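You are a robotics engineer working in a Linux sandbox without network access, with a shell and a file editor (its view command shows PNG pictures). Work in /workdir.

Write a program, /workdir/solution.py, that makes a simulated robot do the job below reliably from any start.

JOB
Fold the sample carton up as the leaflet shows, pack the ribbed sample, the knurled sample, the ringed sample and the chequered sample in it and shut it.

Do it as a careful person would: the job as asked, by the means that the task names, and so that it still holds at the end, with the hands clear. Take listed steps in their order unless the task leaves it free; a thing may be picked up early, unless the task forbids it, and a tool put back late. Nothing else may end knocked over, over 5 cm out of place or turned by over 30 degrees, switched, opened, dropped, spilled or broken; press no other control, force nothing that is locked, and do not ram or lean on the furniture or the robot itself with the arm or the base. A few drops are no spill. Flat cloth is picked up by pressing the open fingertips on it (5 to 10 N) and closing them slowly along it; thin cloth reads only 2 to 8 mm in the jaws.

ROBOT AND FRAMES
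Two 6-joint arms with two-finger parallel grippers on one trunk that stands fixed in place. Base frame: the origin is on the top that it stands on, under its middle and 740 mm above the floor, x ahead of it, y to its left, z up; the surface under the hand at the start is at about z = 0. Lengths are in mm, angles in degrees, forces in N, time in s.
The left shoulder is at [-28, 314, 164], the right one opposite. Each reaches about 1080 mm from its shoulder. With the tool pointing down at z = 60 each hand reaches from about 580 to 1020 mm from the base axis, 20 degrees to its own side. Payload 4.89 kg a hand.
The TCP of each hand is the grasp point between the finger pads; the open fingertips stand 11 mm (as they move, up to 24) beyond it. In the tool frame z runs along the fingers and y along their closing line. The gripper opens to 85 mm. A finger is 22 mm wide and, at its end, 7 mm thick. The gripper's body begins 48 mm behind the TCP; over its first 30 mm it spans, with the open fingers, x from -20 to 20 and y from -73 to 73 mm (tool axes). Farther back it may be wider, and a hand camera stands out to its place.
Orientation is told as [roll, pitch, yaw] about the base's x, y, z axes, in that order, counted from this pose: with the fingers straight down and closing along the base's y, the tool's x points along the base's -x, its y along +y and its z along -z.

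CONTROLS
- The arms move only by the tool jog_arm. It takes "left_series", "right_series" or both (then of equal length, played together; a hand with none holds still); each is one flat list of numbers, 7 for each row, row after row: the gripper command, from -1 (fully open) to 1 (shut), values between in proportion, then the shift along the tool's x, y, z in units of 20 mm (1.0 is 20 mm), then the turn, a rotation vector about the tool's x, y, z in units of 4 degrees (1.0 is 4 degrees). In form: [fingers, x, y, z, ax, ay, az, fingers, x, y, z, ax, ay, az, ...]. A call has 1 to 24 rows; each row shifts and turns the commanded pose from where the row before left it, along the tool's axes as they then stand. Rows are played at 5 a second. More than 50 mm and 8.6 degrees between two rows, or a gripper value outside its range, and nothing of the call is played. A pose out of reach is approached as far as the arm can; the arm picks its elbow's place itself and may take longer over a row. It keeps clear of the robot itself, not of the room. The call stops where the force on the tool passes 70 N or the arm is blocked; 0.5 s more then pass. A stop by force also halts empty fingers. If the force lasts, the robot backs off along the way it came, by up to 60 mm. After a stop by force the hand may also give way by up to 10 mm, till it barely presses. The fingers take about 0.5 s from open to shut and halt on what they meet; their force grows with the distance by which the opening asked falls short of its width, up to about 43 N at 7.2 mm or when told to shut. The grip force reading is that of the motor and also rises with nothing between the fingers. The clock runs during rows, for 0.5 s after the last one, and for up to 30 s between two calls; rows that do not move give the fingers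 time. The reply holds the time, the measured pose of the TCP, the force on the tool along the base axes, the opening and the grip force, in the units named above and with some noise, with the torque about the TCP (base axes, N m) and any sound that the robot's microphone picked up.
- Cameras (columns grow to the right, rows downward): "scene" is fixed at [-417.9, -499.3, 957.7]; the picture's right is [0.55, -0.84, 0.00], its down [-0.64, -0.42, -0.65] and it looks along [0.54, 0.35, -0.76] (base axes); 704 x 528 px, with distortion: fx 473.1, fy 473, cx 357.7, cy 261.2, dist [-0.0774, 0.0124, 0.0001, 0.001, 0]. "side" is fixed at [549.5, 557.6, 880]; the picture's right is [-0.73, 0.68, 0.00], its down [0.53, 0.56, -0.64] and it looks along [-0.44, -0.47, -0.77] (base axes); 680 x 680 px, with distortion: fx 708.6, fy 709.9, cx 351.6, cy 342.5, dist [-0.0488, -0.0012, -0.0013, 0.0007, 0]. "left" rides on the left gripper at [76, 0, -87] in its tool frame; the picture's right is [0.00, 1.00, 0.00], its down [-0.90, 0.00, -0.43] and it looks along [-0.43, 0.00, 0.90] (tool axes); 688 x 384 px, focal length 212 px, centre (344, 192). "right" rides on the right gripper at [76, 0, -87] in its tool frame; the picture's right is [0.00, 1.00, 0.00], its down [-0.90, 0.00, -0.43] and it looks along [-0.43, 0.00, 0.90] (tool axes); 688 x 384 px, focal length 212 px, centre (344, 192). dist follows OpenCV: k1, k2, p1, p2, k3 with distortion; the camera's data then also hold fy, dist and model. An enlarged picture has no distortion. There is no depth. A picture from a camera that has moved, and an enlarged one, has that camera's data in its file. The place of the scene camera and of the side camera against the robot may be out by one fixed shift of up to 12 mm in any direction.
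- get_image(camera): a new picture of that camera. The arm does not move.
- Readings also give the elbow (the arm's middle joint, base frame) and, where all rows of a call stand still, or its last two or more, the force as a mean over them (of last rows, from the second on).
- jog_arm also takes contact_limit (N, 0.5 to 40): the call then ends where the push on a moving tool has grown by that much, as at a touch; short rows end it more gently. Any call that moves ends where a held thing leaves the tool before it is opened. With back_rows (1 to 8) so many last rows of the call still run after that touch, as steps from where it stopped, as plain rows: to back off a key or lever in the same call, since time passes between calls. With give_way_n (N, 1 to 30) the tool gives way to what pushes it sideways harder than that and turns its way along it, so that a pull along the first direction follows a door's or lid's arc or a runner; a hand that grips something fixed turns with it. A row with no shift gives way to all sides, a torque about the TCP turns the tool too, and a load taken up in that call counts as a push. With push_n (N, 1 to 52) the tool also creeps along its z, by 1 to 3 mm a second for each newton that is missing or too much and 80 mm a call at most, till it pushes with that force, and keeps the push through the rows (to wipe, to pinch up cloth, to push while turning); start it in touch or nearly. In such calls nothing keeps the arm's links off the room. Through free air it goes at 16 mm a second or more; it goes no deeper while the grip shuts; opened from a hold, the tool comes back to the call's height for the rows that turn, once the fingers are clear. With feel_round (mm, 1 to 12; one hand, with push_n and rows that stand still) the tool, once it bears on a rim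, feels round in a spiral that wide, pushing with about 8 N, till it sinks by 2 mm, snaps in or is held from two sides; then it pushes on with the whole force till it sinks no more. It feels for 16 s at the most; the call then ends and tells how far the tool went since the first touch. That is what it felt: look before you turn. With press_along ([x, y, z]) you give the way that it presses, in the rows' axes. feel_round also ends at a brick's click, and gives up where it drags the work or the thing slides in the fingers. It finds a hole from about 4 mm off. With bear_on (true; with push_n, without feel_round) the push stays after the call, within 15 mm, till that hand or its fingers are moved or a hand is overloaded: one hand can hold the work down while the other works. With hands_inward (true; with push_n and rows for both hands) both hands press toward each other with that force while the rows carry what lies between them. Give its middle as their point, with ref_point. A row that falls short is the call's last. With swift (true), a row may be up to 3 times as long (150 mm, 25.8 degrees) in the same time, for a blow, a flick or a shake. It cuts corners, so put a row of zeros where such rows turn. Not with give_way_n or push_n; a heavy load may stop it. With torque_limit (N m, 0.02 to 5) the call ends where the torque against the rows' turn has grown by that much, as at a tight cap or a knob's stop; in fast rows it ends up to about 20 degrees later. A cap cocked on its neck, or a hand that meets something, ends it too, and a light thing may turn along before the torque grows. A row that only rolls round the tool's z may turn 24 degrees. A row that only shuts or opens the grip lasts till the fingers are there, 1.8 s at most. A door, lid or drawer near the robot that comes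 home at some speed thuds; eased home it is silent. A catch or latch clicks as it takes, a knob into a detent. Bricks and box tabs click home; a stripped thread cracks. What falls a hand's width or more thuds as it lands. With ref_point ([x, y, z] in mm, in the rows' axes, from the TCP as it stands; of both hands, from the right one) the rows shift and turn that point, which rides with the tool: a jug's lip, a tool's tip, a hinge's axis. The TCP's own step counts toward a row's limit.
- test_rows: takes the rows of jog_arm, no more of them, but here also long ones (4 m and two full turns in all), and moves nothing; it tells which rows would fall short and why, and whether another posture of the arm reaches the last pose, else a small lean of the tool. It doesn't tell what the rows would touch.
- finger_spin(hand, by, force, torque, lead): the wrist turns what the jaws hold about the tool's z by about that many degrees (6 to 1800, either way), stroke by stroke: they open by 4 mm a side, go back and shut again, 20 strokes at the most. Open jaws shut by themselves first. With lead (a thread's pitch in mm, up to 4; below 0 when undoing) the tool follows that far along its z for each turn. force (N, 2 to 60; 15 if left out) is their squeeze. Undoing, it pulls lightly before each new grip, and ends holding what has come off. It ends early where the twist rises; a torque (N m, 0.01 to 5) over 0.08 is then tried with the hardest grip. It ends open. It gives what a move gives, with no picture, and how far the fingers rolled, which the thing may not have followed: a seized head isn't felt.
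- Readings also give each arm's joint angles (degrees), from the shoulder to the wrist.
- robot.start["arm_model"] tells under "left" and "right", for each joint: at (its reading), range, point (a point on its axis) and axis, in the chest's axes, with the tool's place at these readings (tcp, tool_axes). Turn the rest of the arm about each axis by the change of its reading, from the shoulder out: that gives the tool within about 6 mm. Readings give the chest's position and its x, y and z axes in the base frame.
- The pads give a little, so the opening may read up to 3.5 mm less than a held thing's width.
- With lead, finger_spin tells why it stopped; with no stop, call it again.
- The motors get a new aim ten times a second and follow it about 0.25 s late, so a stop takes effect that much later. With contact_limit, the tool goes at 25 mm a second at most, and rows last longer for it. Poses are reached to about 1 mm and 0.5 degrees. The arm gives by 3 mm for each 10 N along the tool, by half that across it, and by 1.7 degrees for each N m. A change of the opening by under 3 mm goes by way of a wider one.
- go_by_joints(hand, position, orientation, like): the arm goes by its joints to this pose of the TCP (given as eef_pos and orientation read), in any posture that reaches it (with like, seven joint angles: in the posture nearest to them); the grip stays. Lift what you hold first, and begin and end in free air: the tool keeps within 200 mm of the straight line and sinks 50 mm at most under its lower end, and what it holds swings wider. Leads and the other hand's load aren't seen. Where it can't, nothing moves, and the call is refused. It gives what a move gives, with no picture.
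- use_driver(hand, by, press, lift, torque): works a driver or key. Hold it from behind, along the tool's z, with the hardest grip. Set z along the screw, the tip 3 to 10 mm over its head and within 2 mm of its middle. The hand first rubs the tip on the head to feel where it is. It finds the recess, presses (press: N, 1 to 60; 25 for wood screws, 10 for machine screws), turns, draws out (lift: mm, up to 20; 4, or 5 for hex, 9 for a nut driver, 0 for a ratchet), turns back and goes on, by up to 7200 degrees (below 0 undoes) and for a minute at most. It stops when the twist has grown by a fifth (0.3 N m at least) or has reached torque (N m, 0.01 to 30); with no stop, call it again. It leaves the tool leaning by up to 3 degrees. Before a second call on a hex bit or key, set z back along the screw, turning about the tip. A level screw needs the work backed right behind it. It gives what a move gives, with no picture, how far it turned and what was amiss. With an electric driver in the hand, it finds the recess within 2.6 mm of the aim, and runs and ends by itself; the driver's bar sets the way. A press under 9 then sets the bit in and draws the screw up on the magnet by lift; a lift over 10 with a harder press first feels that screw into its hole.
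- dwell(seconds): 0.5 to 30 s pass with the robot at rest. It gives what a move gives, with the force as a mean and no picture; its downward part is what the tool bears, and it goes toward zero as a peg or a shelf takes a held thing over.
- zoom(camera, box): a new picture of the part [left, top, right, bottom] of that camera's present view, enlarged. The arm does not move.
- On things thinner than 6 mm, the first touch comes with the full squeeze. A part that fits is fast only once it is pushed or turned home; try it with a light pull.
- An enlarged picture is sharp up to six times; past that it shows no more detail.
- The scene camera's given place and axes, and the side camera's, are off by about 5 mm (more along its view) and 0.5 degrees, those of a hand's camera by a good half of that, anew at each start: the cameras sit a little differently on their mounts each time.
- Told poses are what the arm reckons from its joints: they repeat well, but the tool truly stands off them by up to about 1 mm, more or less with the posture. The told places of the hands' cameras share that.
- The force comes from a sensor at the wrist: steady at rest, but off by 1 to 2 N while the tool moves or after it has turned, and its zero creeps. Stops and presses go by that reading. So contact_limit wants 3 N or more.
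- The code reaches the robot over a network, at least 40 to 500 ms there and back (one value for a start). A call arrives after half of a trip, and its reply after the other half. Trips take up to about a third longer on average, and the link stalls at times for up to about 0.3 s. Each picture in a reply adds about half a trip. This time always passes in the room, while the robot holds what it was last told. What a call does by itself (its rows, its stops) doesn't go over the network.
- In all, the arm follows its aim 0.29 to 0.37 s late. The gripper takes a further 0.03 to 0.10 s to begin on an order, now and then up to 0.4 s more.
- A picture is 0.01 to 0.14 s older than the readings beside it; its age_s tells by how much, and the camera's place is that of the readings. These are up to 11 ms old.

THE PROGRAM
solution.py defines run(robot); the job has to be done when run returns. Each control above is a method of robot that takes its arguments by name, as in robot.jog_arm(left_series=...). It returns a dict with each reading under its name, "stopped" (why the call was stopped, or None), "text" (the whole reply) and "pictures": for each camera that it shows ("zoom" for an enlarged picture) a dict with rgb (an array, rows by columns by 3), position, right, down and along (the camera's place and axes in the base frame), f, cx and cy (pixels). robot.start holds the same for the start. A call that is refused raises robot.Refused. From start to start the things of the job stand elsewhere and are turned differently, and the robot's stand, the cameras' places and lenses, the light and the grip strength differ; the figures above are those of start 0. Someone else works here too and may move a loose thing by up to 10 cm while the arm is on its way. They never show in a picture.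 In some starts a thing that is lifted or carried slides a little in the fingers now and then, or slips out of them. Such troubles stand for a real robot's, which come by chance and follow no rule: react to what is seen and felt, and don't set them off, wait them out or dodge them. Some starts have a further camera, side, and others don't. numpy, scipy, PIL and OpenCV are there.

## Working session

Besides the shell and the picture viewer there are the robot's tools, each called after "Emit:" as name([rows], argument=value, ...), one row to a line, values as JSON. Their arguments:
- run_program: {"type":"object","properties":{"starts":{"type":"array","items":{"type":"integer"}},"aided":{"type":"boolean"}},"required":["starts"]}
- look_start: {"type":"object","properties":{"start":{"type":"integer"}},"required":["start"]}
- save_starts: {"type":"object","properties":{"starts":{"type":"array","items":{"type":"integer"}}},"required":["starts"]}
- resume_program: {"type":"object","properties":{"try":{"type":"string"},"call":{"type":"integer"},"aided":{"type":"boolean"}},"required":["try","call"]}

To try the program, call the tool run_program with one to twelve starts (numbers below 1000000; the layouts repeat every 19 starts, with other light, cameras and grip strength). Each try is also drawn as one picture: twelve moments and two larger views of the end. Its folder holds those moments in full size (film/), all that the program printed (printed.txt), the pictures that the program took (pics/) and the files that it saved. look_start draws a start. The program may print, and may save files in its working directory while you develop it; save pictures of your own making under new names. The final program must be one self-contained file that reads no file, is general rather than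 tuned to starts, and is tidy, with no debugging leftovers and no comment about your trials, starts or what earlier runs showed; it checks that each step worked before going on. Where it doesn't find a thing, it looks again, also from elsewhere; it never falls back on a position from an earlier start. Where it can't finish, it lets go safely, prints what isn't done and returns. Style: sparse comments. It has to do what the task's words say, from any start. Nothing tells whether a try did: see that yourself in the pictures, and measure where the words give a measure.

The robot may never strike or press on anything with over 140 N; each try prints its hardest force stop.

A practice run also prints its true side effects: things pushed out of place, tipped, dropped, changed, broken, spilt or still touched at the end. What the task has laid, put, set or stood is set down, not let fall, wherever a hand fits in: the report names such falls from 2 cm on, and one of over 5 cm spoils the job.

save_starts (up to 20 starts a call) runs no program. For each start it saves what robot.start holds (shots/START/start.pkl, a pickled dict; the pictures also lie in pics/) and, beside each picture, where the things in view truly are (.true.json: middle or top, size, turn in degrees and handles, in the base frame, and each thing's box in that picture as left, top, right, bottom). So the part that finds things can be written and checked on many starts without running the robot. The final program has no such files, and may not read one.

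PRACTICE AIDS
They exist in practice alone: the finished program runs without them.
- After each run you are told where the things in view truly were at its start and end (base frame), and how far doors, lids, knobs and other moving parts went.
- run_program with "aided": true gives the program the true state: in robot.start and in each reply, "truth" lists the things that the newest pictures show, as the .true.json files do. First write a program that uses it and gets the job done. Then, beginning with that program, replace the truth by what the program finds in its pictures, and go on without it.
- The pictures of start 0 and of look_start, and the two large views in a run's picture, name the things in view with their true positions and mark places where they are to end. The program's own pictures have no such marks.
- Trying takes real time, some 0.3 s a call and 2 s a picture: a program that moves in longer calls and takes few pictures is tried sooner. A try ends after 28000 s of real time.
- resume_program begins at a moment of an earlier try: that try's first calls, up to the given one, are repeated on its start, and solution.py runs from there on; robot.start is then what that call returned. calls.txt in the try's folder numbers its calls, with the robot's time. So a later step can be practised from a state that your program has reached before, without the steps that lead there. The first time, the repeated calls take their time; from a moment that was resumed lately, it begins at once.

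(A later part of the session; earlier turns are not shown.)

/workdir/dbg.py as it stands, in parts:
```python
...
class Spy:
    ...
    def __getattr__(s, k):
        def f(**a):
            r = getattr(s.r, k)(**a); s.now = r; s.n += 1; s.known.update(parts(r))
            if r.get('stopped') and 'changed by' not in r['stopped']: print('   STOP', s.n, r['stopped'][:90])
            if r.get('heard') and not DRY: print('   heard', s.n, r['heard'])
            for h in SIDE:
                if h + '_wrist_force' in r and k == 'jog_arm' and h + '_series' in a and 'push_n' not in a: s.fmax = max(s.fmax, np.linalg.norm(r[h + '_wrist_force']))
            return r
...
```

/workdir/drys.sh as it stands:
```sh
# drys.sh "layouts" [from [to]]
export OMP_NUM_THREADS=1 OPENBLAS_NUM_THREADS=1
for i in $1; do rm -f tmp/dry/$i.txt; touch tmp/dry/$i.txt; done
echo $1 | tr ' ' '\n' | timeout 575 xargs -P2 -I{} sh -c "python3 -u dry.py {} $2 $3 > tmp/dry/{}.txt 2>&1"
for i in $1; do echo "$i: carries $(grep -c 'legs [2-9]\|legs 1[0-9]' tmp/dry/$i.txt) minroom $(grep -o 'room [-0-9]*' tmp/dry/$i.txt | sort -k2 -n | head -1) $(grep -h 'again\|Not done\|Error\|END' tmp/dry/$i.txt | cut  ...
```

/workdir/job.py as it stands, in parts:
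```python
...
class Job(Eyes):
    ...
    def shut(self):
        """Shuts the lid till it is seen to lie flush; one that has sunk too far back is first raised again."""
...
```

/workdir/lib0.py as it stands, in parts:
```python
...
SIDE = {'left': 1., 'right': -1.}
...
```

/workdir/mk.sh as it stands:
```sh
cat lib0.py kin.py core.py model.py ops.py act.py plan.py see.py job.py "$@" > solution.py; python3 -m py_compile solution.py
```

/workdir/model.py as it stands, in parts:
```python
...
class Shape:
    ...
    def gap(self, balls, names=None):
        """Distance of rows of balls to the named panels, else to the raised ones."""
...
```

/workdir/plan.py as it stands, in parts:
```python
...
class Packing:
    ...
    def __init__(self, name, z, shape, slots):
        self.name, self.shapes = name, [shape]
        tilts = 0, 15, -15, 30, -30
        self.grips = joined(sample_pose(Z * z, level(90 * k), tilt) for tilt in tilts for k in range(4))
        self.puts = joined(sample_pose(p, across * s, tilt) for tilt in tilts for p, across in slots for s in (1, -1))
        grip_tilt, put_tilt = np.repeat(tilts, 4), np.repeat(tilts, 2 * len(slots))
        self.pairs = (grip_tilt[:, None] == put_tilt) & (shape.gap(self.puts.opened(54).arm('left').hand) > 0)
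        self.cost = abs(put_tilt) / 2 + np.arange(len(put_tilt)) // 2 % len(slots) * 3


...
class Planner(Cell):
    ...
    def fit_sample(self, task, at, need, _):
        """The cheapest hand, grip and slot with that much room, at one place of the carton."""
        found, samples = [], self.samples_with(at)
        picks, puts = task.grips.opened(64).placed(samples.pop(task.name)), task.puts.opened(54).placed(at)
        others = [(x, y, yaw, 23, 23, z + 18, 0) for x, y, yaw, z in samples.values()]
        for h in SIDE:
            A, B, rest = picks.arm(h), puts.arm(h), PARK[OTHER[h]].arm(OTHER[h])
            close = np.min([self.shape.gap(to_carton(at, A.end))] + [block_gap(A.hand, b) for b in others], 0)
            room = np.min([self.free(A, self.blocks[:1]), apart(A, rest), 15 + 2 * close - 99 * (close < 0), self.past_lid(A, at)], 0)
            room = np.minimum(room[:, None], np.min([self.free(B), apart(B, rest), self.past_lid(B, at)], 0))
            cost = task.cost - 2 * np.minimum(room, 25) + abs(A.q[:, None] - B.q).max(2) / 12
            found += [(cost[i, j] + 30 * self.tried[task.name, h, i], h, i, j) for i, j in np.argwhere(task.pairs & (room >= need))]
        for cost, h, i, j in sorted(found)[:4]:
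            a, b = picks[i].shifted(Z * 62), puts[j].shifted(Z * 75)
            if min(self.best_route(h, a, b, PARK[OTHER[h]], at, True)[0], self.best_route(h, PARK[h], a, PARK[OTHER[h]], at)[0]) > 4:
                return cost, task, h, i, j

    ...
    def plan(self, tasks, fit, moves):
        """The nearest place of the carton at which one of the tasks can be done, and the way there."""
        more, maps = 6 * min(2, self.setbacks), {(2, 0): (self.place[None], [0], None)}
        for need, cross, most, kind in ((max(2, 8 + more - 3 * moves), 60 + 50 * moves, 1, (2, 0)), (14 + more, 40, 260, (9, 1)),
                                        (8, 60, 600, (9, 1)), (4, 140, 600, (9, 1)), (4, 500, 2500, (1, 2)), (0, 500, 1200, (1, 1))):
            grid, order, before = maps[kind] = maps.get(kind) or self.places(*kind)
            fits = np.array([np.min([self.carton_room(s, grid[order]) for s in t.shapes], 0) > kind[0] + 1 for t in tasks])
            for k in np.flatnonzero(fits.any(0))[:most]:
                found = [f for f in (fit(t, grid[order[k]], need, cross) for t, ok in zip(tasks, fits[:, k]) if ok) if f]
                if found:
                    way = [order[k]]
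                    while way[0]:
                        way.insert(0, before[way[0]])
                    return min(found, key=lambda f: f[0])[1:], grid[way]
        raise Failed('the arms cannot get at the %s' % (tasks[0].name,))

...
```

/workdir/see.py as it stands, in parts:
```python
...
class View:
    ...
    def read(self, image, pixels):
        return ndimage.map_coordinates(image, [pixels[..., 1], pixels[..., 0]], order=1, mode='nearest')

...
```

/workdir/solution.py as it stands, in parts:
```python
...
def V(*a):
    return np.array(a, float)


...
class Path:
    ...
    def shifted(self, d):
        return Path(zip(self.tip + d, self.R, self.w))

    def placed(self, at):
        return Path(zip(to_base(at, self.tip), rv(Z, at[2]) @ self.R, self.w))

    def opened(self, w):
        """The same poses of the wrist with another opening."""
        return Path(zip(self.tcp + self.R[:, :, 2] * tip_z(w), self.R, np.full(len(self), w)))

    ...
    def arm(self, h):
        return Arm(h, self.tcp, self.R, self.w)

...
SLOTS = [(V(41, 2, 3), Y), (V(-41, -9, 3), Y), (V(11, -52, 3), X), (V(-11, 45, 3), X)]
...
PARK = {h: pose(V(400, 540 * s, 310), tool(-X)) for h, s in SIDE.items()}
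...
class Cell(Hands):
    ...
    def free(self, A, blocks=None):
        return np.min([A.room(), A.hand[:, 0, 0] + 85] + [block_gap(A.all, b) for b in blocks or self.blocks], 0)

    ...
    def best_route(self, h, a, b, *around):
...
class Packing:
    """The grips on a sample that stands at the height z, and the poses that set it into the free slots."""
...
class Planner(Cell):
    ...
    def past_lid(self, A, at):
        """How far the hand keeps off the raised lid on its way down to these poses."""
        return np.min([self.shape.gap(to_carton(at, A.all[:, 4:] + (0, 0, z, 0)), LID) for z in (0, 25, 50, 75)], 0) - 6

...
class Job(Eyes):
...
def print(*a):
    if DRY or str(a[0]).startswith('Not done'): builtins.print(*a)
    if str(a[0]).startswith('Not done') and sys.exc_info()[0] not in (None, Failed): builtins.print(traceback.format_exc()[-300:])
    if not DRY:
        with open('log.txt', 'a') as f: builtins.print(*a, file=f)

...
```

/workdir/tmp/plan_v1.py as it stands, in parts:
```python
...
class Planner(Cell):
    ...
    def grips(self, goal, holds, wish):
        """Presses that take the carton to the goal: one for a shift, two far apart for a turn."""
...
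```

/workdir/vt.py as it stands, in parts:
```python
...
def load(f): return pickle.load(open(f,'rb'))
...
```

```bash
cd /workdir; cat > tmp/s7.py <<'E'
import sys,pickle,time,numpy as np; sys.path.insert(0,'/workdir'); import solution as S
from solution import *
import builtins; print=builtins.print; S.DRY=True
class Stub: start=pickle.load(open('/workdir/shots/0/start.pkl','rb')); n=0
st,_=pickle.load(open(f'tmp/dry/7_8.pkl','rb')); b=Job(Stub()); b.__dict__.update(st)
name='chequered'; b.samples={name:b.samples[name]}; h='right'
for at in ((193.7,125,-9),(193,85,-9),(150,125,6)):
  at=V(*at)
  for k in range(4):
    t=Packing(name,7,b.shape,SLOTS[k:k+1]); picks,puts=t.grips.opened(64).placed(b.samples[name]),t.puts.opened(54).placed(at); B=puts.arm(h)
    out=[]
    for j in np.flatnonzero(t.pairs[13]):
        a,c=picks[13].shifted(Z*62),puts[j].shifted(Z*75)
        out.append('j%d free %.0f lid %.0f route %.0f'%(j,b.free(B)[j],b.past_lid(B,at)[j],b.best_route(h,a,c,PARK['left'],at,True)[0]))
    print(at,k,'pick lid %.0f'%b.past_lid(picks.arm(h),at)[13],out)
E
OMP_NUM_THREADS=1 python3 tmp/s7.py | cut -c1-250
```

```text
[193.7 125.   -9. ] 0 pick lid 24 ['j6 free -35 lid 29 route 12', 'j7 free 26 lid 59 route 12']
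[193.7 125.   -9. ] 1 pick lid 24 ['j6 free 22 lid 52 route 12', 'j7 free -11 lid 19 route 11']
[193.7 125.   -9. ] 2 pick lid 24 ['j7 free 26 lid 46 route 13']
[193.7 125.   -9. ] 3 pick lid 24 ['j6 free 26 lid -29 route 13']
[193.  85.  -9.] 0 pick lid 8 ['j6 free -41 lid 29 route -30', 'j7 free 26 lid 59 route 12']
[193.  85.  -9.] 1 pick lid 8 ['j6 free 23 lid 52 route 3', 'j7 free -34 lid 19 route -24']
[193.  85.  -9.] 2 pick lid 8 ['j7 free 26 lid 46 route 10']
[193.  85.  -9.] 3 pick lid 8 ['j6 free 26 lid -30 route 12']
[150. 125.   6.] 0 pick lid 34 ['j6 free -1 lid 29 route 11', 'j7 free -1 lid 58 route 13']
[150. 125.   6.] 1 pick lid 34 ['j6 free 26 lid 52 route 11', 'j7 free -62 lid 19 route -51']
[150. 125.   6.] 2 pick lid 34 ['j7 free 26 lid 46 route -36']
[150. 125.   6.] 3 pick lid 34 ['j6 free 26 lid -32 route 10']
```

```bash
cd /workdir; python3 - <<'E'
def sub(f,a,b):
    s=open(f).read(); assert s.count(a)==1,(f,a,s.count(a)); open(f,'w').write(s.replace(a,b))
sub('plan.py',"""        self.pairs = (grip_tilt[:, None] == put_tilt) & (shape.gap(self.puts.opened(54).arm('left').hand) > 0)
        self.cost = abs(put_tilt) / 2 +""","""        self.slant, self.clear = abs(grip_tilt[:, None] - put_tilt), shape.gap(self.puts.opened(54).arm('left').hand) > 0
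        self.cost = 4 * self.slant + abs(put_tilt) / 2 +""")
sub('plan.py',"""        for h in SIDE:
            A, B, rest = picks""","""        # Where room is short, the sample may come down on one edge first.
        pairs = task.clear & (task.slant <= 15 * (need < 8))
        for h in SIDE:
            A, B, rest = picks""")
sub('plan.py',"np.argwhere(task.pairs & (room >= need))","np.argwhere(pairs & (room >= need))")
sub('plan.py',"(8, 60, 600, (9, 1)), (4, 140","(7, 60, 600, (9, 1)), (4, 140")
E
sh mk.sh dbg.py; time sh drys.sh "7 4 13 18" 7; cut -c1-120 tmp/dry/7.txt
```

```text
7: carries 4 minroom room 7  1 END 881|
4: carries 3 minroom room 8  1 END 979|
13: carries 6 minroom room 8  1 END 1051|
18: carries 3 minroom room 8  1 END 983|
[0 t602] plan back right [193.7  85.   -9. ] cost 0 room 26 legs 3 cpu 0
[9 t615] plan back right [193.7  85.   -9. ] cost 0 room 26 legs 1 cpu 0
[23 t650] plan ribbed right [193.7  85.   -9. ] [-0.3  0.  -1. ] legs 1 cpu 0
[38 t680] plan knurled right [193.7 125.   -9. ] [-0.5  0.  -0.9] legs 3 cpu 0
[48 t700] plan knurled right [193.7 125.   -9. ] [-0.5  0.  -0.9] legs 1 cpu 0
[62 t728] plan ringed right [193.7 125.   -9. ] [-0.5  0.  -0.9] legs 1 cpu 0
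[77 t762] plan chequered right [133.7  65.   21. ] [-0.5  0.  -0.9] legs 5 cpu 66
[86 t776] plan chequered right [133.7  65.   21. ] [-0.5  0.  -0.9] legs 1 cpu 1
[105 t823] plan lid right [153.7  55.   21. ] cost 0 room 7 legs 3 cpu 6
[114 t837] plan lid right [153.7  55.   21. ] cost 0 room 7 legs 1 cpu 0
flush eye [array([199.6,  -0.6, 260. ]), array([ -54.2, -616.5,  421. ])]
END 881
real	1m18.980s
user	2m3.847s
sys	0m0.851s
```

Emit:
run_program(starts=[79,80,81,82,83,84,85,86,87,88,89,90], aided=true)

```text
start 79: the program ran to its end; ended at 1098 s after 535 calls; force stops 0; side effects: none; picture: runs/064_start79/film.png
truly, at the start (base frame, mm): sample carton middle [35.0, 168.0, 2.0], turned -176.0 degrees; ribbed sample middle [23.0, -245.0, 16.0], turned -97.0 degrees; sample carton inside top [35.0, 166.0, 3.0], turned -176.0 degrees; knurled sample middle [97.0, -258.0, 16.0], turned -102.0 degrees; ringed sample middle [172.0, -270.0, 16.0], turned -98.0 degrees; chequered sample middle [247.0, -283.0, 16.0], turned -101.0 degrees; sample carton leaflet middle [425.0, 103.0, 133.0], turned -81.0 degrees
truly, at the end (base frame, mm): sample carton middle [221.0, 89.0, 2.0], turned -168.0 degrees; ribbed sample middle [259.0, 100.0, 12.0], turned -167.0 degrees; sample carton inside top [221.0, 87.0, 3.0], turned -168.0 degrees; knurled sample middle [182.0, 71.0, 12.0], turned -169.0 degrees; ringed sample middle [242.0, 40.0, 12.0], turned -78.0 degrees; chequered sample middle [202.0, 131.0, 12.0], turned 102.0 degrees; sample carton leaflet middle [425.0, 103.0, 133.0], turned -81.0 degrees; sample carton left lid wing middle [297.0, 101.0, 30.0], turned to 90.1 degrees (shut 90.0, open 0.0); sample carton left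 side middle [300.0, 106.0, 27.0], turned to 89.8 degrees (shut 90.0, open 0.0); sample carton left back ear middle [291.0, 19.0, 27.0], turned to 89.5 degrees (shut 90.0, open 0.0); sample carton lid middle [222.0, 82.0, 50.0], turned to 94.1 degrees (shut 90.0, open 0.0); sample carton back wall middle [240.0, 3.0, 27.0], turned to 87.6 degrees (shut 90.0, open 0.0); sample carton wall top middle [203.0, 170.0, 53.0], turned to 80.1 degrees (shut 90.0, open 0.0); sample carton lid flap middle [204.0, 162.0, 27.0], turned to 85.7 degrees (shut 90.0, open 0.0); sample carton inner wall middle [203.0, 166.0, 29.0], turned to 98.9 degrees (shut 90.0, open 0.0); sample carton front wall middle [202.0, 173.0, 27.0], turned to 89.5 degrees (shut 90.0, open 0.0)
truly, parts that move: sample carton left side turns from 90 (shut) to 0 (open) degrees: -0 at the start, -0 to 146.7 on the way, 89.8 at the end; sample carton left front ear turns from 90 (shut) to 0 (open) degrees: -0 at the start, -27.9 to 132.4 on the way, 89.6 at the end; sample carton left back ear turns from 90 (shut) to 0 (open) degrees: 0 at the start, -27.9 to 129.7 on the way, 89.5 at the end; sample carton back wall turns from 90 (shut) to 0 (open) degrees: -0 at the start, -2.1 to 90.5 on the way, 87.6 at the end; sample carton left lid wing turns from 90 (shut) to 0 (open) degrees: 0 at the start, 0 to 156 on the way, 90.1 at the end; sample carton lid turns from 90 (shut) to 0 (open) degrees: 0 at the start, -0.9 to 94.1 on the way, 94.1 at the end; sample carton right back ear turns from 90 (shut) to 0 (open) degrees: 0 at the start, -28.1 to 154.7 on the way, 89.5 at the end; sample carton right side turns from 90 (shut) to 0 (open) degrees: -0 at the start, -0 to 146.9 on the way, 89.8 at the end

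start 80: the program ran to its end; ended at 1079 s after 513 calls; force stops 0; side effects: none; picture: runs/064_start80/film.png
truly, at the start (base frame, mm): sample carton middle [41.0, 228.0, 2.0], turned -163.0 degrees; ribbed sample middle [238.0, -405.0, 16.0], turned 15.0 degrees; sample carton inside top [41.0, 226.0, 3.0], turned -163.0 degrees; knurled sample middle [221.0, -331.0, 16.0], turned 10.0 degrees; ringed sample middle [204.0, -257.0, 16.0], turned 15.0 degrees; chequered sample middle [188.0, -183.0, 16.0], turned 11.0 degrees; sample carton leaflet middle [454.0, 118.0, 133.0], turned -88.0 degrees; sample carton left lid wing middle [198.0, 42.0, 2.0], turned to 0.0 degrees (shut 90.0, open 0.0); sample carton lid flap middle [133.0, -80.0, 2.0], turned to 0.0 degrees (shut 90.0, open 0.0); sample board middle [213.0, -296.0, 4.0], turned 13.0 degrees; sample carton left back ear middle [175.0, 151.0, 2.0], turned to 0.0 degrees (shut 90.0, open 0.0)
truly, at the end (base frame, mm): sample carton middle [252.0, 136.0, 2.0], turned -177.0 degrees; ribbed sample middle [212.0, 123.0, 12.0], turned 4.0 degrees; sample carton inside top [252.0, 135.0, 3.0], turned -177.0 degrees; knurled sample middle [293.0, 139.0, 12.0], turned -177.0 degrees; ringed sample middle [267.0, 85.0, 12.0], turned 3.0 degrees; chequered sample middle [238.0, 177.0, 12.0], turned -88.0 degrees; sample carton leaflet middle [454.0, 118.0, 133.0], turned -88.0 degrees; sample carton left lid wing middle [329.0, 137.0, 32.0], turned to 90.7 degrees (shut 90.0, open 0.0); sample carton left side middle [334.0, 141.0, 27.0], turned to 89.3 degrees (shut 90.0, open 0.0); sample carton left back ear middle [310.0, 56.0, 27.0], turned to 89.5 degrees (shut 90.0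, open 0.0); sample carton lid middle [253.0, 129.0, 52.0], turned to 93.1 degrees (shut 90.0, open 0.0); sample carton back wall middle [257.0, 49.0, 27.0], turned to 87.6 degrees (shut 90.0, open 0.0); sample carton left front ear middle [300.0, 223.0, 27.0], turned to 89.6 degrees (shut 90.0, open 0.0); sample carton wall top middle [248.0, 220.0, 53.0], turned to 86.3 degrees (shut 90.0, open 0.0); sample carton lid flap middle [248.0, 211.0, 30.0], turned to 86.6 degrees (shut 90.0, open 0.0); sample carton inner wall middle [248.0, 216.0, 28.0], turned to 92.9 degrees (shut 90.0, open 0.0)
truly, parts that move: sample carton left lid wing turns from 90 (shut) to 0 (open) degrees: 0 at the start, 0 to 157.2 on the way, 90.7 at the end; sample carton lid flap turns from 90 (shut) to 0 (open) degrees: 0 at the start, 0 to 102.3 on the way, 86.6 at the end; sample carton left back ear turns from 90 (shut) to 0 (open) degrees: 0 at the start, -24.5 to 125.8 on the way, 89.5 at the end; sample carton left side turns from 90 (shut) to 0 (open) degrees: -0 at the start, -0 to 145 on the way, 89.3 at the end; sample carton back wall turns from 90 (shut) to 0 (open) degrees: -0 at the start, -4.1 to 90.5 on the way, 87.6 at the end; sample carton right back ear turns from 90 (shut) to 0 (open) degrees: 0 at the start, -27.9 to 153.3 on the way, 89.4 at the end; sample carton lid turns from 90 (shut) to 0 (open) degrees: 0 at the start, -0.7 to 93.1 on the way, 93.1 at the end; sample carton right side turns from 90 (shut) to 0 (open) degrees: -0 at the start, -0 to 146.7 on the way, 89.3 at the end

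start 81: the program ran to its end; ended at 1166 s after 534 calls; force stops 0; side effects: none; picture: runs/064_start81/film.png
truly, at the start (base frame, mm): sample carton middle [175.0, 230.0, 2.0], turned 174.0 degrees; ribbed sample middle [70.0, -174.0, 16.0], turned -119.0 degrees; sample carton inside top [174.0, 228.0, 3.0], turned 174.0 degrees; knurled sample middle [135.0, -213.0, 16.0], turned -124.0 degrees; ringed sample middle [200.0, -253.0, 16.0], turned -120.0 degrees; chequered sample middle [264.0, -293.0, 16.0], turned -123.0 degrees; sample carton leaflet middle [480.0, 76.0, 133.0], turned -91.0 degrees; sample carton left side middle [281.0, 219.0, 2.0], turned to -0.0 degrees (shut 90.0, open 0.0); sample carton left back ear middle [270.0, 108.0, 2.0], turned to 0.0 degrees (shut 90.0, open 0.0); sample carton left front ear middle [292.0, 331.0, 2.0], turned to -0.0 degrees (shut 90.0, open 0.0)
truly, at the end (base frame, mm): sample carton middle [277.0, 153.0, 2.0], turned 177.0 degrees; ribbed sample middle [320.0, 154.0, 12.0], turned 177.0 degrees; sample carton inside top [277.0, 151.0, 3.0], turned 177.0 degrees; knurled sample middle [287.0, 103.0, 12.0], turned -93.0 degrees; ringed sample middle [240.0, 146.0, 12.0], turned -93.0 degrees; chequered sample middle [269.0, 198.0, 12.0], turned 178.0 degrees; sample carton leaflet middle [480.0, 76.0, 133.0], turned -91.0 degrees; sample carton left lid wing middle [354.0, 145.0, 31.0], turned to 90.1 degrees (shut 90.0, open 0.0); sample carton left side middle [359.0, 149.0, 27.0], turned to 89.4 degrees (shut 90.0, open 0.0); sample carton left back ear middle [327.0, 67.0, 27.0], turned to 89.5 degrees (shut 90.0, open 0.0); sample carton lid middle [277.0, 146.0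, 51.0], turned to 93.4 degrees (shut 90.0, open 0.0); sample carton back wall middle [273.0, 65.0, 27.0], turned to 87.6 degrees (shut 90.0, open 0.0); sample carton left front ear middle [334.0, 234.0, 27.0], turned to 89.6 degrees (shut 90.0, open 0.0); sample carton wall top middle [281.0, 236.0, 53.0], turned to 88.0 degrees (shut 90.0, open 0.0); sample carton lid flap middle [281.0, 228.0, 29.0], turned to 86.3 degrees (shut 90.0, open 0.0); sample carton inner wall middle [281.0, 232.0, 28.0], turned to 91.2 degrees (shut 90.0, open 0.0)
truly, parts that move: sample carton left side turns from 90 (shut) to 0 (open) degrees: -0 at the start, -0 to 146.6 on the way, 89.4 at the end; sample carton left back ear turns from 90 (shut) to 0 (open) degrees: 0 at the start, -27.9 to 154.4 on the way, 89.5 at the end; sample carton left front ear turns from 90 (shut) to 0 (open) degrees: -0 at the start, -27.9 to 153.2 on the way, 89.6 at the end; sample carton back wall turns from 90 (shut) to 0 (open) degrees: -0 at the start, -1.4 to 90.5 on the way, 87.6 at the end; sample carton front wall turns from 90 (shut) to 0 (open) degrees: -0 at the start, -0.3 to 90.5 on the way, 89.4 at the end; sample carton right side turns from 90 (shut) to 0 (open) degrees: -0 at the start, -0 to 146.9 on the way, 89.4 at the end; sample carton right back ear turns from 90 (shut) to 0 (open) degrees: 0 at the start, -28.1 to 156.2 on the way, 89.5 at the end; sample carton lid turns from 90 (shut) to 0 (open) degrees: 0 at the start, -0.7 to 93.4 on the way, 93.4 at the end

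start 82: the program ran to its end; ended at 1261 s after 577 calls; force stops 0; side effects: none; picture: runs/064_start82/film.png
truly, at the start (base frame, mm): sample carton middle [210.0, 164.0, 2.0], turned 179.0 degrees; ribbed sample middle [204.0, -254.0, 16.0], turned -108.0 degrees; sample carton inside top [210.0, 162.0, 3.0], turned 179.0 degrees; knurled sample middle [275.0, -280.0, 16.0], turned -113.0 degrees; ringed sample middle [347.0, -307.0, 16.0], turned -109.0 degrees; chequered sample middle [418.0, -334.0, 16.0], turned -112.0 degrees; sample carton leaflet middle [453.0, 102.0, 133.0], turned -86.0 degrees; sample carton left back ear middle [315.0, 51.0, 2.0], turned to 0.0 degrees (shut 90.0, open 0.0); sample carton left lid wing middle [303.0, -60.0, 2.0], turned to 0.0 degrees (shut 90.0, open 0.0); sample carton left side middle [317.0, 162.0, 2.0], turned to -0.0 degrees (shut 90.0, open 0.0); sample board middle [309.0, -293.0, 4.0], turned -111.0 degrees; sample carton left front ear middle [319.0, 275.0, 2.0], turned to -0.0 degrees (shut 90.0, open 0.0); sample carton back wall middle [208.0, 52.0, 2.0], turned to -0.0 degrees (shut 90.0, open 0.0); sample carton lid middle [206.0, -55.0, 2.0], turned to 0.0 degrees (shut 90.0, open 0.0)
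truly, at the end (base frame, mm): sample carton middle [138.0, 105.0, 2.0], turned -151.0 degrees; ribbed sample middle [104.0, 77.0, 12.0], turned -61.0 degrees; sample carton inside top [139.0, 104.0, 3.0], turned -151.0 degrees; knurled sample middle [170.0, 124.0, 12.0], turned -61.0 degrees; ringed sample middle [172.0, 64.0, 12.0], turned 29.0 degrees; chequered sample middle [108.0, 137.0, 12.0], turned -62.0 degrees; sample carton left side middle [210.0, 144.0, 27.0], turned to 89.9 degrees (shut 90.0, open 0.0); sample carton left lid wing middle [208.0, 139.0, 32.0], turned to 90.1 degrees (shut 90.0, open 0.0); sample carton left front ear middle [144.0, 203.0, 27.0], turned to 89.6 degrees (shut 90.0, open 0.0); sample carton wall top middle [98.0, 178.0, 53.0], turned to 79.9 degrees (shut 90.0, open 0.0); sample carton leaflet middle [453.0, 102.0, 133.0], turned -86.0 degrees; sample carton lid middle [142.0, 99.0, 52.0], turned to 92.8 degrees (shut 90.0, open 0.0); sample carton lid flap middle [102.0, 171.0, 31.0], turned to 87.0 degrees (shut 90.0, open 0.0); sample carton inner wall middle [100.0, 175.0, 29.0], turned to 99.1 degrees (shut 90.0, open 0.0); sample carton front wall middle [97.0, 181.0, 27.0], turned to 89.5 degrees (shut 90.0, open 0.0); sample carton left back ear middle [225.0, 57.0, 27.0], turned to 89.5 degrees (shut 90.0, open 0.0)
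truly, parts that move: sample carton left back ear turns from 90 (shut) to 0 (open) degrees: 0 at the start, -27.7 to 155.1 on the way, 89.5 at the end; sample carton left lid wing turns from 90 (shut) to 0 (open) degrees: 0 at the start, 0 to 157.5 on the way, 90.1 at the end; sample carton left side turns from 90 (shut) to 0 (open) degrees: -0 at the start, -0 to 146.1 on the way, 89.9 at the end; sample carton left front ear turns from 90 (shut) to 0 (open) degrees: -0 at the start, -27.7 to 155.2 on the way, 89.6 at the end; sample carton back wall turns from 90 (shut) to 0 (open) degrees: -0 at the start, -1.2 to 90.5 on the way, 87.5 at the end; sample carton lid turns from 90 (shut) to 0 (open) degrees: 0 at the start, -0.8 to 92.8 on the way, 92.8 at the end; sample carton front wall turns from 90 (shut) to 0 (open) degrees: -0 at the start, -6.6 to 90.5 on the way, 89.5 at the end; sample carton wall top turns from 90 (shut) to 0 (open) degrees: -0 at the start, -0.4 to 87.2 on the way, 79.9 at the end

start 83: the program ran to its end; ended at 1205 s after 585 calls; force stops 0; side effects: none; picture: runs/064_start83/film.png
truly, at the start (base frame, mm): sample carton middle [47.0, 225.0, 2.0], turned 151.0 degrees; ribbed sample middle [242.0, -308.0, 16.0], turned 84.0 degrees; sample carton inside top [46.0, 223.0, 3.0], turned 151.0 degrees; knurled sample middle [167.0, -296.0, 16.0], turned 79.0 degrees; ringed sample middle [92.0, -284.0, 16.0], turned 83.0 degrees; chequered sample middle [17.0, -273.0, 16.0], turned 79.0 degrees; sample carton leaflet middle [385.0, 34.0, 133.0], turned -100.0 degrees
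truly, at the end (base frame, mm): sample carton middle [136.0, 90.0, 2.0], turned -155.0 degrees; ribbed sample middle [173.0, 110.0, 12.0], turned -155.0 degrees; sample carton inside top [137.0, 89.0, 3.0], turned -155.0 degrees; knurled sample middle [103.0, 65.0, 12.0], turned 26.0 degrees; ringed sample middle [169.0, 46.0, 12.0], turned 115.0 degrees; chequered sample middle [108.0, 123.0, 12.0], turned -66.0 degrees; sample carton left side middle [210.0, 125.0, 27.0], turned to 89.8 degrees (shut 90.0, open 0.0); sample carton left lid wing middle [207.0, 119.0, 31.0], turned to 90.9 degrees (shut 90.0, open 0.0); sample carton left front ear middle [148.0, 188.0, 27.0], turned to 89.6 degrees (shut 90.0, open 0.0); sample carton leaflet middle [385.0, 34.0, 133.0], turned -100.0 degrees; sample carton wall top middle [101.0, 166.0, 53.0], turned to 83.0 degrees (shut 90.0, open 0.0); sample carton lid middle [139.0, 84.0, 51.0], turned to 93.6 degrees (shut 90.0, open 0.0); sample carton lid flap middle [104.0, 158.0, 28.0], turned to 86.1 degrees (shut 90.0, open 0.0); sample carton inner wall middle [102.0, 162.0, 28.0], turned to 96.1 degrees (shut 90.0, open 0.0); sample carton front wall middle [99.0, 169.0, 27.0], turned to 89.5 degrees (shut 90.0, open 0.0); sample carton left back ear middle [220.0, 37.0, 27.0], turned to 89.5 degrees (shut 90.0, open 0.0)
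truly, parts that move: sample carton left front ear turns from 90 (shut) to 0 (open) degrees: -0 at the start, -29.5 to 154.8 on the way, 89.6 at the end; sample carton left side turns from 90 (shut) to 0 (open) degrees: -0 at the start, -0 to 147.2 on the way, 89.8 at the end; sample carton left back ear turns from 90 (shut) to 0 (open) degrees: 0 at the start, -29.5 to 155.6 on the way, 89.5 at the end; sample carton back wall turns from 90 (shut) to 0 (open) degrees: -0 at the start, -1.6 to 90.5 on the way, 87.6 at the end; sample carton front wall turns from 90 (shut) to 0 (open) degrees: -0 at the start, -1.7 to 90.5 on the way, 89.5 at the end; sample carton right side turns from 90 (shut) to 0 (open) degrees: 0 at the start, 0 to 145.8 on the way, 89.1 at the end; sample carton right back ear turns from 90 (shut) to 0 (open) degrees: 0 at the start, -26.8 to 155.5 on the way, 89.6 at the end; sample carton left lid wing turns from 90 (shut) to 0 (open) degrees: 0 at the start, 0 to 157.3 on the way, 90.9 at the end

start 84: the program ran to its end; ended at 1183 s after 570 calls; force stops 0; side effects: none; picture: runs/064_start84/film.png
truly, at the start (base frame, mm): sample carton middle [89.0, 235.0, 2.0], turned -155.0 degrees; ribbed sample middle [307.0, -166.0, 16.0], turned 154.0 degrees; sample carton inside top [90.0, 234.0, 3.0], turned -155.0 degrees; knurled sample middle [271.0, -233.0, 16.0], turned 149.0 degrees; ringed sample middle [234.0, -300.0, 16.0], turned 153.0 degrees; chequered sample middle [197.0, -366.0, 16.0], turned 150.0 degrees; sample carton leaflet middle [400.0, 143.0, 133.0], turned -83.0 degrees; sample carton left lid wing middle [270.0, 74.0, 2.0], turned to 0.0 degrees (shut 90.0, open 0.0)
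truly, at the end (base frame, mm): sample carton middle [173.0, 34.0, 2.0], turned -149.0 degrees; ribbed sample middle [209.0, 58.0, 12.0], turned -149.0 degrees; sample carton inside top [173.0, 33.0, 3.0], turned -149.0 degrees; knurled sample middle [141.0, 6.0, 12.0], turned -148.0 degrees; ringed sample middle [209.0, -2.0, 12.0], turned 121.0 degrees; chequered sample middle [142.0, 68.0, 12.0], turned 30.0 degrees; sample carton leaflet middle [400.0, 143.0, 133.0], turned -83.0 degrees; sample carton left side middle [243.0, 76.0, 27.0], turned to 89.5 degrees (shut 90.0, open 0.0); sample carton left lid wing middle [241.0, 70.0, 32.0], turned to 89.9 degrees (shut 90.0, open 0.0); sample carton left front ear middle [175.0, 133.0, 27.0], turned to 89.6 degrees (shut 90.0, open 0.0); sample carton wall top middle [130.0, 106.0, 53.0], turned to 85.2 degrees (shut 90.0, open 0.0); sample carton lid middle [176.0, 28.0, 52.0], turned to 92.9 degrees (shut 90.0, open 0.0); sample carton lid flap middle [134.0, 99.0, 30.0], turned to 86.8 degrees (shut 90.0, open 0.0); sample carton inner wall middle [132.0, 103.0, 28.0], turned to 94.0 degrees (shut 90.0, open 0.0); sample carton front wall middle [128.0, 109.0, 27.0], turned to 89.5 degrees (shut 90.0, open 0.0); sample carton left back ear middle [261.0, -10.0, 27.0], turned to 89.4 degrees (shut 90.0, open 0.0)
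truly, parts that move: sample carton left lid wing turns from 90 (shut) to 0 (open) degrees: 0 at the start, 0 to 158 on the way, 89.9 at the end; sample carton left back ear turns from 90 (shut) to 0 (open) degrees: 0 at the start, -27.9 to 156 on the way, 89.4 at the end; sample carton left side turns from 90 (shut) to 0 (open) degrees: -0 at the start, -0 to 146.7 on the way, 89.5 at the end; sample carton back wall turns from 90 (shut) to 0 (open) degrees: -0 at the start, -0.8 to 90.5 on the way, 87.5 at the end; sample carton right back ear turns from 90 (shut) to 0 (open) degrees: 0 at the start, -27.9 to 155.4 on the way, 89.5 at the end; sample carton right side turns from 90 (shut) to 0 (open) degrees: -0 at the start, -0 to 146.6 on the way, 90.1 at the end; sample carton lid turns from 90 (shut) to 0 (open) degrees: 0 at the start, -8.3 to 92.9 on the way, 92.9 at the end; sample carton right lid wing turns from 90 (shut) to 0 (open) degrees: 0 at the start, 0 to 156.4 on the way, 92.2 at the end

start 85: the program ran to its end; ended at 1025 s after 509 calls; force stops 0; side effects: none; picture: runs/064_start85/film.png
truly, at the start (base frame, mm): sample carton middle [83.0, 182.0, 2.0], turned 158.0 degrees; ribbed sample middle [190.0, -284.0, 16.0], turned -72.0 degrees; sample carton inside top [82.0, 180.0, 3.0], turned 158.0 degrees; knurled sample middle [263.0, -264.0, 16.0], turned -77.0 degrees; ringed sample middle [337.0, -243.0, 16.0], turned -73.0 degrees; chequered sample middle [410.0, -223.0, 16.0], turned -76.0 degrees; sample carton leaflet middle [461.0, 125.0, 133.0], turned -90.0 degrees; sample carton left front ear middle [224.0, 246.0, 2.0], turned to -0.0 degrees (shut 90.0, open 0.0)
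truly, at the end (base frame, mm): sample carton middle [248.0, 10.0, 2.0], turned -165.0 degrees; ribbed sample middle [287.0, 22.0, 12.0], turned 105.0 degrees; sample carton inside top [248.0, 8.0, 3.0], turned -165.0 degrees; knurled sample middle [208.0, -10.0, 12.0], turned -76.0 degrees; ringed sample middle [272.0, -39.0, 12.0], turned 15.0 degrees; chequered sample middle [226.0, 50.0, 12.0], turned 14.0 degrees; sample carton leaflet middle [461.0, 125.0, 133.0], turned -90.0 degrees; sample carton left lid wing middle [323.0, 26.0, 32.0], turned to 90.3 degrees (shut 90.0, open 0.0); sample carton left side middle [327.0, 31.0, 27.0], turned to 89.3 degrees (shut 90.0, open 0.0); sample carton left back ear middle [320.0, -57.0, 27.0], turned to 89.5 degrees (shut 90.0, open 0.0); sample carton lid middle [249.0, 3.0, 52.0], turned to 92.9 degrees (shut 90.0, open 0.0); sample carton back wall middle [270.0, -75.0, 27.0], turned to 87.5 degrees (shut 90.0, open 0.0); sample carton left front ear middle [277.0, 104.0, 27.0], turned to 89.6 degrees (shut 90.0, open 0.0); sample carton wall top middle [226.0, 91.0, 53.0], turned to 85.1 degrees (shut 90.0, open 0.0); sample carton lid flap middle [228.0, 83.0, 30.0], turned to 86.8 degrees (shut 90.0, open 0.0); sample carton inner wall middle [227.0, 87.0, 28.0], turned to 94.1 degrees (shut 90.0, open 0.0)
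truly, parts that move: sample carton left front ear turns from 90 (shut) to 0 (open) degrees: -0 at the start, -27.9 to 155.1 on the way, 89.6 at the end; sample carton left side turns from 90 (shut) to 0 (open) degrees: -0 at the start, -0 to 146.8 on the way, 89.3 at the end; sample carton front wall turns from 90 (shut) to 0 (open) degrees: -0 at the start, -0.1 to 90.4 on the way, 89.5 at the end; sample carton wall top turns from 90 (shut) to 0 (open) degrees: -0 at the start, -0 to 86.6 on the way, 85.1 at the end; sample carton inner wall turns from 90 (shut) to 0 (open) degrees: -0 at the start, -0 to 109.7 on the way, 94.1 at the end; sample carton back wall turns from 90 (shut) to 0 (open) degrees: -0 at the start, -1.2 to 90.5 on the way, 87.5 at the end; sample carton left back ear turns from 90 (shut) to 0 (open) degrees: 0 at the start, -27.9 to 155.7 on the way, 89.5 at the end; sample carton right side turns from 90 (shut) to 0 (open) degrees: -0 at the start, -0 to 146.6 on the way, 89.2 at the end

start 86: the program ran to its end; ended at 1095 s after 523 calls; force stops 0; side effects: none; picture: runs/064_start86/film.png
truly, at the start (base frame, mm): sample carton middle [80.0, 219.0, 2.0], turned 178.0 degrees; ribbed sample middle [272.0, -268.0, 16.0], turned 96.0 degrees; sample carton inside top [80.0, 217.0, 3.0], turned 178.0 degrees; knurled sample middle [196.0, -272.0, 16.0], turned 91.0 degrees; ringed sample middle [120.0, -276.0, 16.0], turned 95.0 degrees; chequered sample middle [44.0, -281.0, 16.0], turned 92.0 degrees; sample carton leaflet middle [443.0, 68.0, 133.0], turned -72.0 degrees; sample carton left lid wing middle [169.0, -7.0, 2.0], turned to 0.0 degrees (shut 90.0, open 0.0); sample carton left back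 ear middle [183.0, 103.0, 2.0], turned to 0.0 degrees (shut 90.0, open 0.0); sample carton left side middle [187.0, 215.0, 2.0], turned to -0.0 degrees (shut 90.0, open 0.0)
truly, at the end (base frame, mm): sample carton middle [142.0, 98.0, 2.0], turned -137.0 degrees; ribbed sample middle [170.0, 126.0, 12.0], turned -136.0 degrees; sample carton inside top [143.0, 96.0, 3.0], turned -137.0 degrees; knurled sample middle [118.0, 63.0, 12.0], turned 44.0 degrees; ringed sample middle [103.0, 122.0, 12.0], turned -47.0 degrees; chequered sample middle [185.0, 68.0, 12.0], turned 134.0 degrees; sample carton left side middle [201.0, 154.0, 27.0], turned to 89.6 degrees (shut 90.0, open 0.0); sample carton left lid wing middle [200.0, 147.0, 31.0], turned to 92.5 degrees (shut 90.0, open 0.0); sample carton left front ear middle [122.0, 194.0, 27.0], turned to 89.6 degrees (shut 90.0, open 0.0); sample carton wall top middle [84.0, 158.0, 53.0], turned to 89.0 degrees (shut 90.0, open 0.0); sample carton lid middle [146.0, 93.0, 51.0], turned to 93.2 degrees (shut 90.0, open 0.0); sample carton lid flap middle [90.0, 152.0, 29.0], turned to 86.5 degrees (shut 90.0, open 0.0); sample carton inner wall middle [87.0, 156.0, 27.0], turned to 90.2 degrees (shut 90.0, open 0.0); sample carton front wall middle [82.0, 161.0, 27.0], turned to 89.4 degrees (shut 90.0, open 0.0); sample carton left back ear middle [238.0, 74.0, 27.0], turned to 89.4 degrees (shut 90.0, open 0.0); sample carton back wall middle [202.0, 34.0, 27.0], turned to 87.6 degrees (shut 90.0, open 0.0)
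truly, parts that move: sample carton left lid wing turns from 90 (shut) to 0 (open) degrees: 0 at the start, 0 to 156.9 on the way, 92.5 at the end; sample carton left back ear turns from 90 (shut) to 0 (open) degrees: 0 at the start, -27.4 to 154.5 on the way, 89.4 at the end; sample carton left side turns from 90 (shut) to 0 (open) degrees: -0 at the start, -0 to 146 on the way, 89.6 at the end; sample carton left front ear turns from 90 (shut) to 0 (open) degrees: -0 at the start, -27.4 to 153.5 on the way, 89.6 at the end; sample carton back wall turns from 90 (shut) to 0 (open) degrees: -0 at the start, -1.9 to 90.5 on the way, 87.6 at the end; sample carton right back ear turns from 90 (shut) to 0 (open) degrees: 0 at the start, -27.3 to 155.6 on the way, 89.4 at the end; sample carton lid turns from 90 (shut) to 0 (open) degrees: 0 at the start, -0.8 to 93.2 on the way, 93.2 at the end; sample carton right side turns from 90 (shut) to 0 (open) degrees: -0 at the start, -0 to 146 on the way, 89.5 at the end

start 87: the program ran to its end; ended at 1043 s after 470 calls; force stops 0; side effects: none; picture: runs/064_start87/film.png
truly, at the start (base frame, mm): sample carton middle [110.0, 233.0, 2.0], turned 167.0 degrees; ribbed sample middle [389.0, -323.0, 16.0], turned 64.0 degrees; sample carton inside top [109.0, 231.0, 3.0], turned 167.0 degrees; knurled sample middle [322.0, -287.0, 16.0], turned 59.0 degrees; ringed sample middle [256.0, -250.0, 16.0], turned 63.0 degrees; chequered sample middle [189.0, -213.0, 16.0], turned 59.0 degrees; sample carton leaflet middle [443.0, 93.0, 133.0], turned -88.0 degrees; sample carton left back ear middle [189.0, 100.0, 2.0], turned to 0.0 degrees (shut 90.0, open 0.0); sample carton left side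 middle [214.0, 209.0, 2.0], turned to -0.0 degrees (shut 90.0, open 0.0); sample carton left lid wing middle [155.0, -6.0, 2.0], turned to 0.0 degrees (shut 90.0, open 0.0)
truly, at the end (base frame, mm): sample carton middle [143.0, 111.0, 2.0], turned -150.0 degrees; ribbed sample middle [179.0, 133.0, 12.0], turned -149.0 degrees; sample carton inside top [144.0, 110.0, 3.0], turned -150.0 degrees; knurled sample middle [181.0, 72.0, 12.0], turned 120.0 degrees; ringed sample middle [114.0, 83.0, 12.0], turned 30.0 degrees; chequered sample middle [113.0, 142.0, 12.0], turned -60.0 degrees; sample carton left side middle [214.0, 153.0, 27.0], turned to 89.7 degrees (shut 90.0, open 0.0); sample carton left lid wing middle [212.0, 147.0, 31.0], turned to 90.0 degrees (shut 90.0, open 0.0); sample carton left front ear middle [146.0, 210.0, 27.0], turned to 89.6 degrees (shut 90.0, open 0.0); sample carton wall top middle [101.0, 183.0, 52.0], turned to 91.2 degrees (shut 90.0, open 0.0); sample carton leaflet middle [443.0, 93.0, 133.0], turned -88.0 degrees; sample carton lid middle [147.0, 105.0, 51.0], turned to 93.7 degrees (shut 90.0, open 0.0); sample carton lid flap middle [105.0, 176.0, 28.0], turned to 86.0 degrees (shut 90.0, open 0.0); sample carton inner wall middle [103.0, 180.0, 27.0], turned to 88.0 degrees (shut 90.0, open 0.0); sample carton left back ear middle [231.0, 66.0, 27.0], turned to 89.4 degrees (shut 90.0, open 0.0); sample carton front wall middle [99.0, 186.0, 27.0], turned to 89.4 degrees (shut 90.0, open 0.0)
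truly, parts that move: sample carton left back ear turns from 90 (shut) to 0 (open) degrees: 0 at the start, -27.9 to 155.4 on the way, 89.4 at the end; sample carton left side turns from 90 (shut) to 0 (open) degrees: -0 at the start, -0 to 146.8 on the way, 89.7 at the end; sample carton left lid wing turns from 90 (shut) to 0 (open) degrees: 0 at the start, 0 to 158.1 on the way, 90 at the end; sample carton left front ear turns from 90 (shut) to 0 (open) degrees: -0 at the start, -27.9 to 156.1 on the way, 89.6 at the end; sample carton back wall turns from 90 (shut) to 0 (open) degrees: -0 at the start, -6.6 to 90.5 on the way, 87.6 at the end; sample carton front wall turns from 90 (shut) to 0 (open) degrees: -0 at the start, -0.5 to 90.5 on the way, 89.4 at the end; sample carton right back ear turns from 90 (shut) to 0 (open) degrees: 0 at the start, -27.9 to 155.9 on the way, 89.4 at the end; sample carton right side turns from 90 (shut) to 0 (open) degrees: -0 at the start, -0 to 146.8 on the way, 89.4 at the end

start 88: the program ran to its end; ended at 1178 s after 566 calls; force stops 0; side effects: none; picture: runs/064_start88/film.png
truly, at the start (base frame, mm): sample carton middle [72.0, 182.0, 2.0], turned 168.0 degrees; ribbed sample middle [172.0, -270.0, 16.0], turned -99.0 degrees; sample carton inside top [72.0, 180.0, 3.0], turned 168.0 degrees; knurled sample middle [247.0, -284.0, 16.0], turned -103.0 degrees; ringed sample middle [321.0, -299.0, 16.0], turned -99.0 degrees; chequered sample middle [396.0, -314.0, 16.0], turned -103.0 degrees; sample carton leaflet middle [492.0, 83.0, 133.0], turned -75.0 degrees; sample board middle [282.0, -291.0, 4.0], turned -101.0 degrees
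truly, at the end (base frame, mm): sample carton middle [253.0, 118.0, 2.0], turned 179.0 degrees; ribbed sample middle [294.0, 119.0, 12.0], turned -1.0 degrees; sample carton inside top [253.0, 117.0, 3.0], turned 179.0 degrees; knurled sample middle [262.0, 68.0, 12.0], turned -92.0 degrees; ringed sample middle [213.0, 111.0, 12.0], turned -2.0 degrees; chequered sample middle [243.0, 164.0, 12.0], turned -91.0 degrees; sample carton leaflet middle [492.0, 83.0, 133.0], turned -75.0 degrees; sample carton left lid wing middle [329.0, 112.0, 30.0], turned to 91.0 degrees (shut 90.0, open 0.0); sample carton left side middle [334.0, 117.0, 27.0], turned to 90.4 degrees (shut 90.0, open 0.0); sample carton left back ear middle [303.0, 34.0, 27.0], turned to 89.5 degrees (shut 90.0, open 0.0); sample carton lid middle [252.0, 111.0, 50.0], turned to 94.2 degrees (shut 90.0, open 0.0); sample carton back wall middle [250.0, 31.0, 27.0], turned to 87.6 degrees (shut 90.0, open 0.0); sample carton left front ear middle [307.0, 201.0, 27.0], turned to 89.6 degrees (shut 90.0, open 0.0); sample carton wall top middle [255.0, 202.0, 53.0], turned to 86.1 degrees (shut 90.0, open 0.0); sample carton lid flap middle [254.0, 194.0, 26.0], turned to 85.6 degrees (shut 90.0, open 0.0); sample carton right back ear middle [197.0, 36.0, 27.0], turned to 89.6 degrees (shut 90.0, open 0.0)
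truly, parts that move: sample carton left side turns from 90 (shut) to 0 (open) degrees: -0 at the start, -0 to 146.8 on the way, 90.4 at the end; sample carton left front ear turns from 90 (shut) to 0 (open) degrees: -0 at the start, -27.9 to 153.2 on the way, 89.6 at the end; sample carton front wall turns from 90 (shut) to 0 (open) degrees: -0 at the start, -0 to 90.5 on the way, 89.5 at the end; sample carton wall top turns from 90 (shut) to 0 (open) degrees: -0 at the start, -0 to 87.6 on the way, 86.1 at the end; sample carton left back ear turns from 90 (shut) to 0 (open) degrees: 0 at the start, -27.9 to 155.5 on the way, 89.5 at the end; sample carton back wall turns from 90 (shut) to 0 (open) degrees: -0 at the start, -1.6 to 90.5 on the way, 87.6 at the end; sample carton right side turns from 90 (shut) to 0 (open) degrees: -0 at the start, -0 to 147.9 on the way, 89.1 at the end; sample carton right back ear turns from 90 (shut) to 0 (open) degrees: 0 at the start, -32.9 to 154.6 on the way, 89.6 at the end

start 89: the program ran to its end; ended at 1176 s after 550 calls; force stops 0; side effects: none; picture: runs/064_start89/film.png
truly, at the start (base frame, mm): sample carton middle [37.0, 165.0, 2.0], turned 172.0 degrees; ribbed sample middle [307.0, -293.0, 17.0], turned 66.0 degrees; sample carton inside top [37.0, 164.0, 3.0], turned 172.0 degrees; knurled sample middle [239.0, -259.0, 17.0], turned 61.0 degrees; ringed sample middle [171.0, -225.0, 17.0], turned 65.0 degrees; chequered sample middle [103.0, -192.0, 17.0], turned 62.0 degrees; sample carton leaflet middle [390.0, 105.0, 133.0], turned -97.0 degrees; sample carton left back ear middle [128.0, 40.0, 2.0], turned to 0.0 degrees (shut 90.0, open 0.0); sample board middle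 [207.0, -243.0, 4.0], turned 63.0 degrees; sample carton left lid wing middle [102.0, -69.0, 2.0], turned to -0.0 degrees (shut 90.0, open 0.0); sample carton left side middle [143.0, 150.0, 2.0], turned to -0.0 degrees (shut 90.0, open 0.0)
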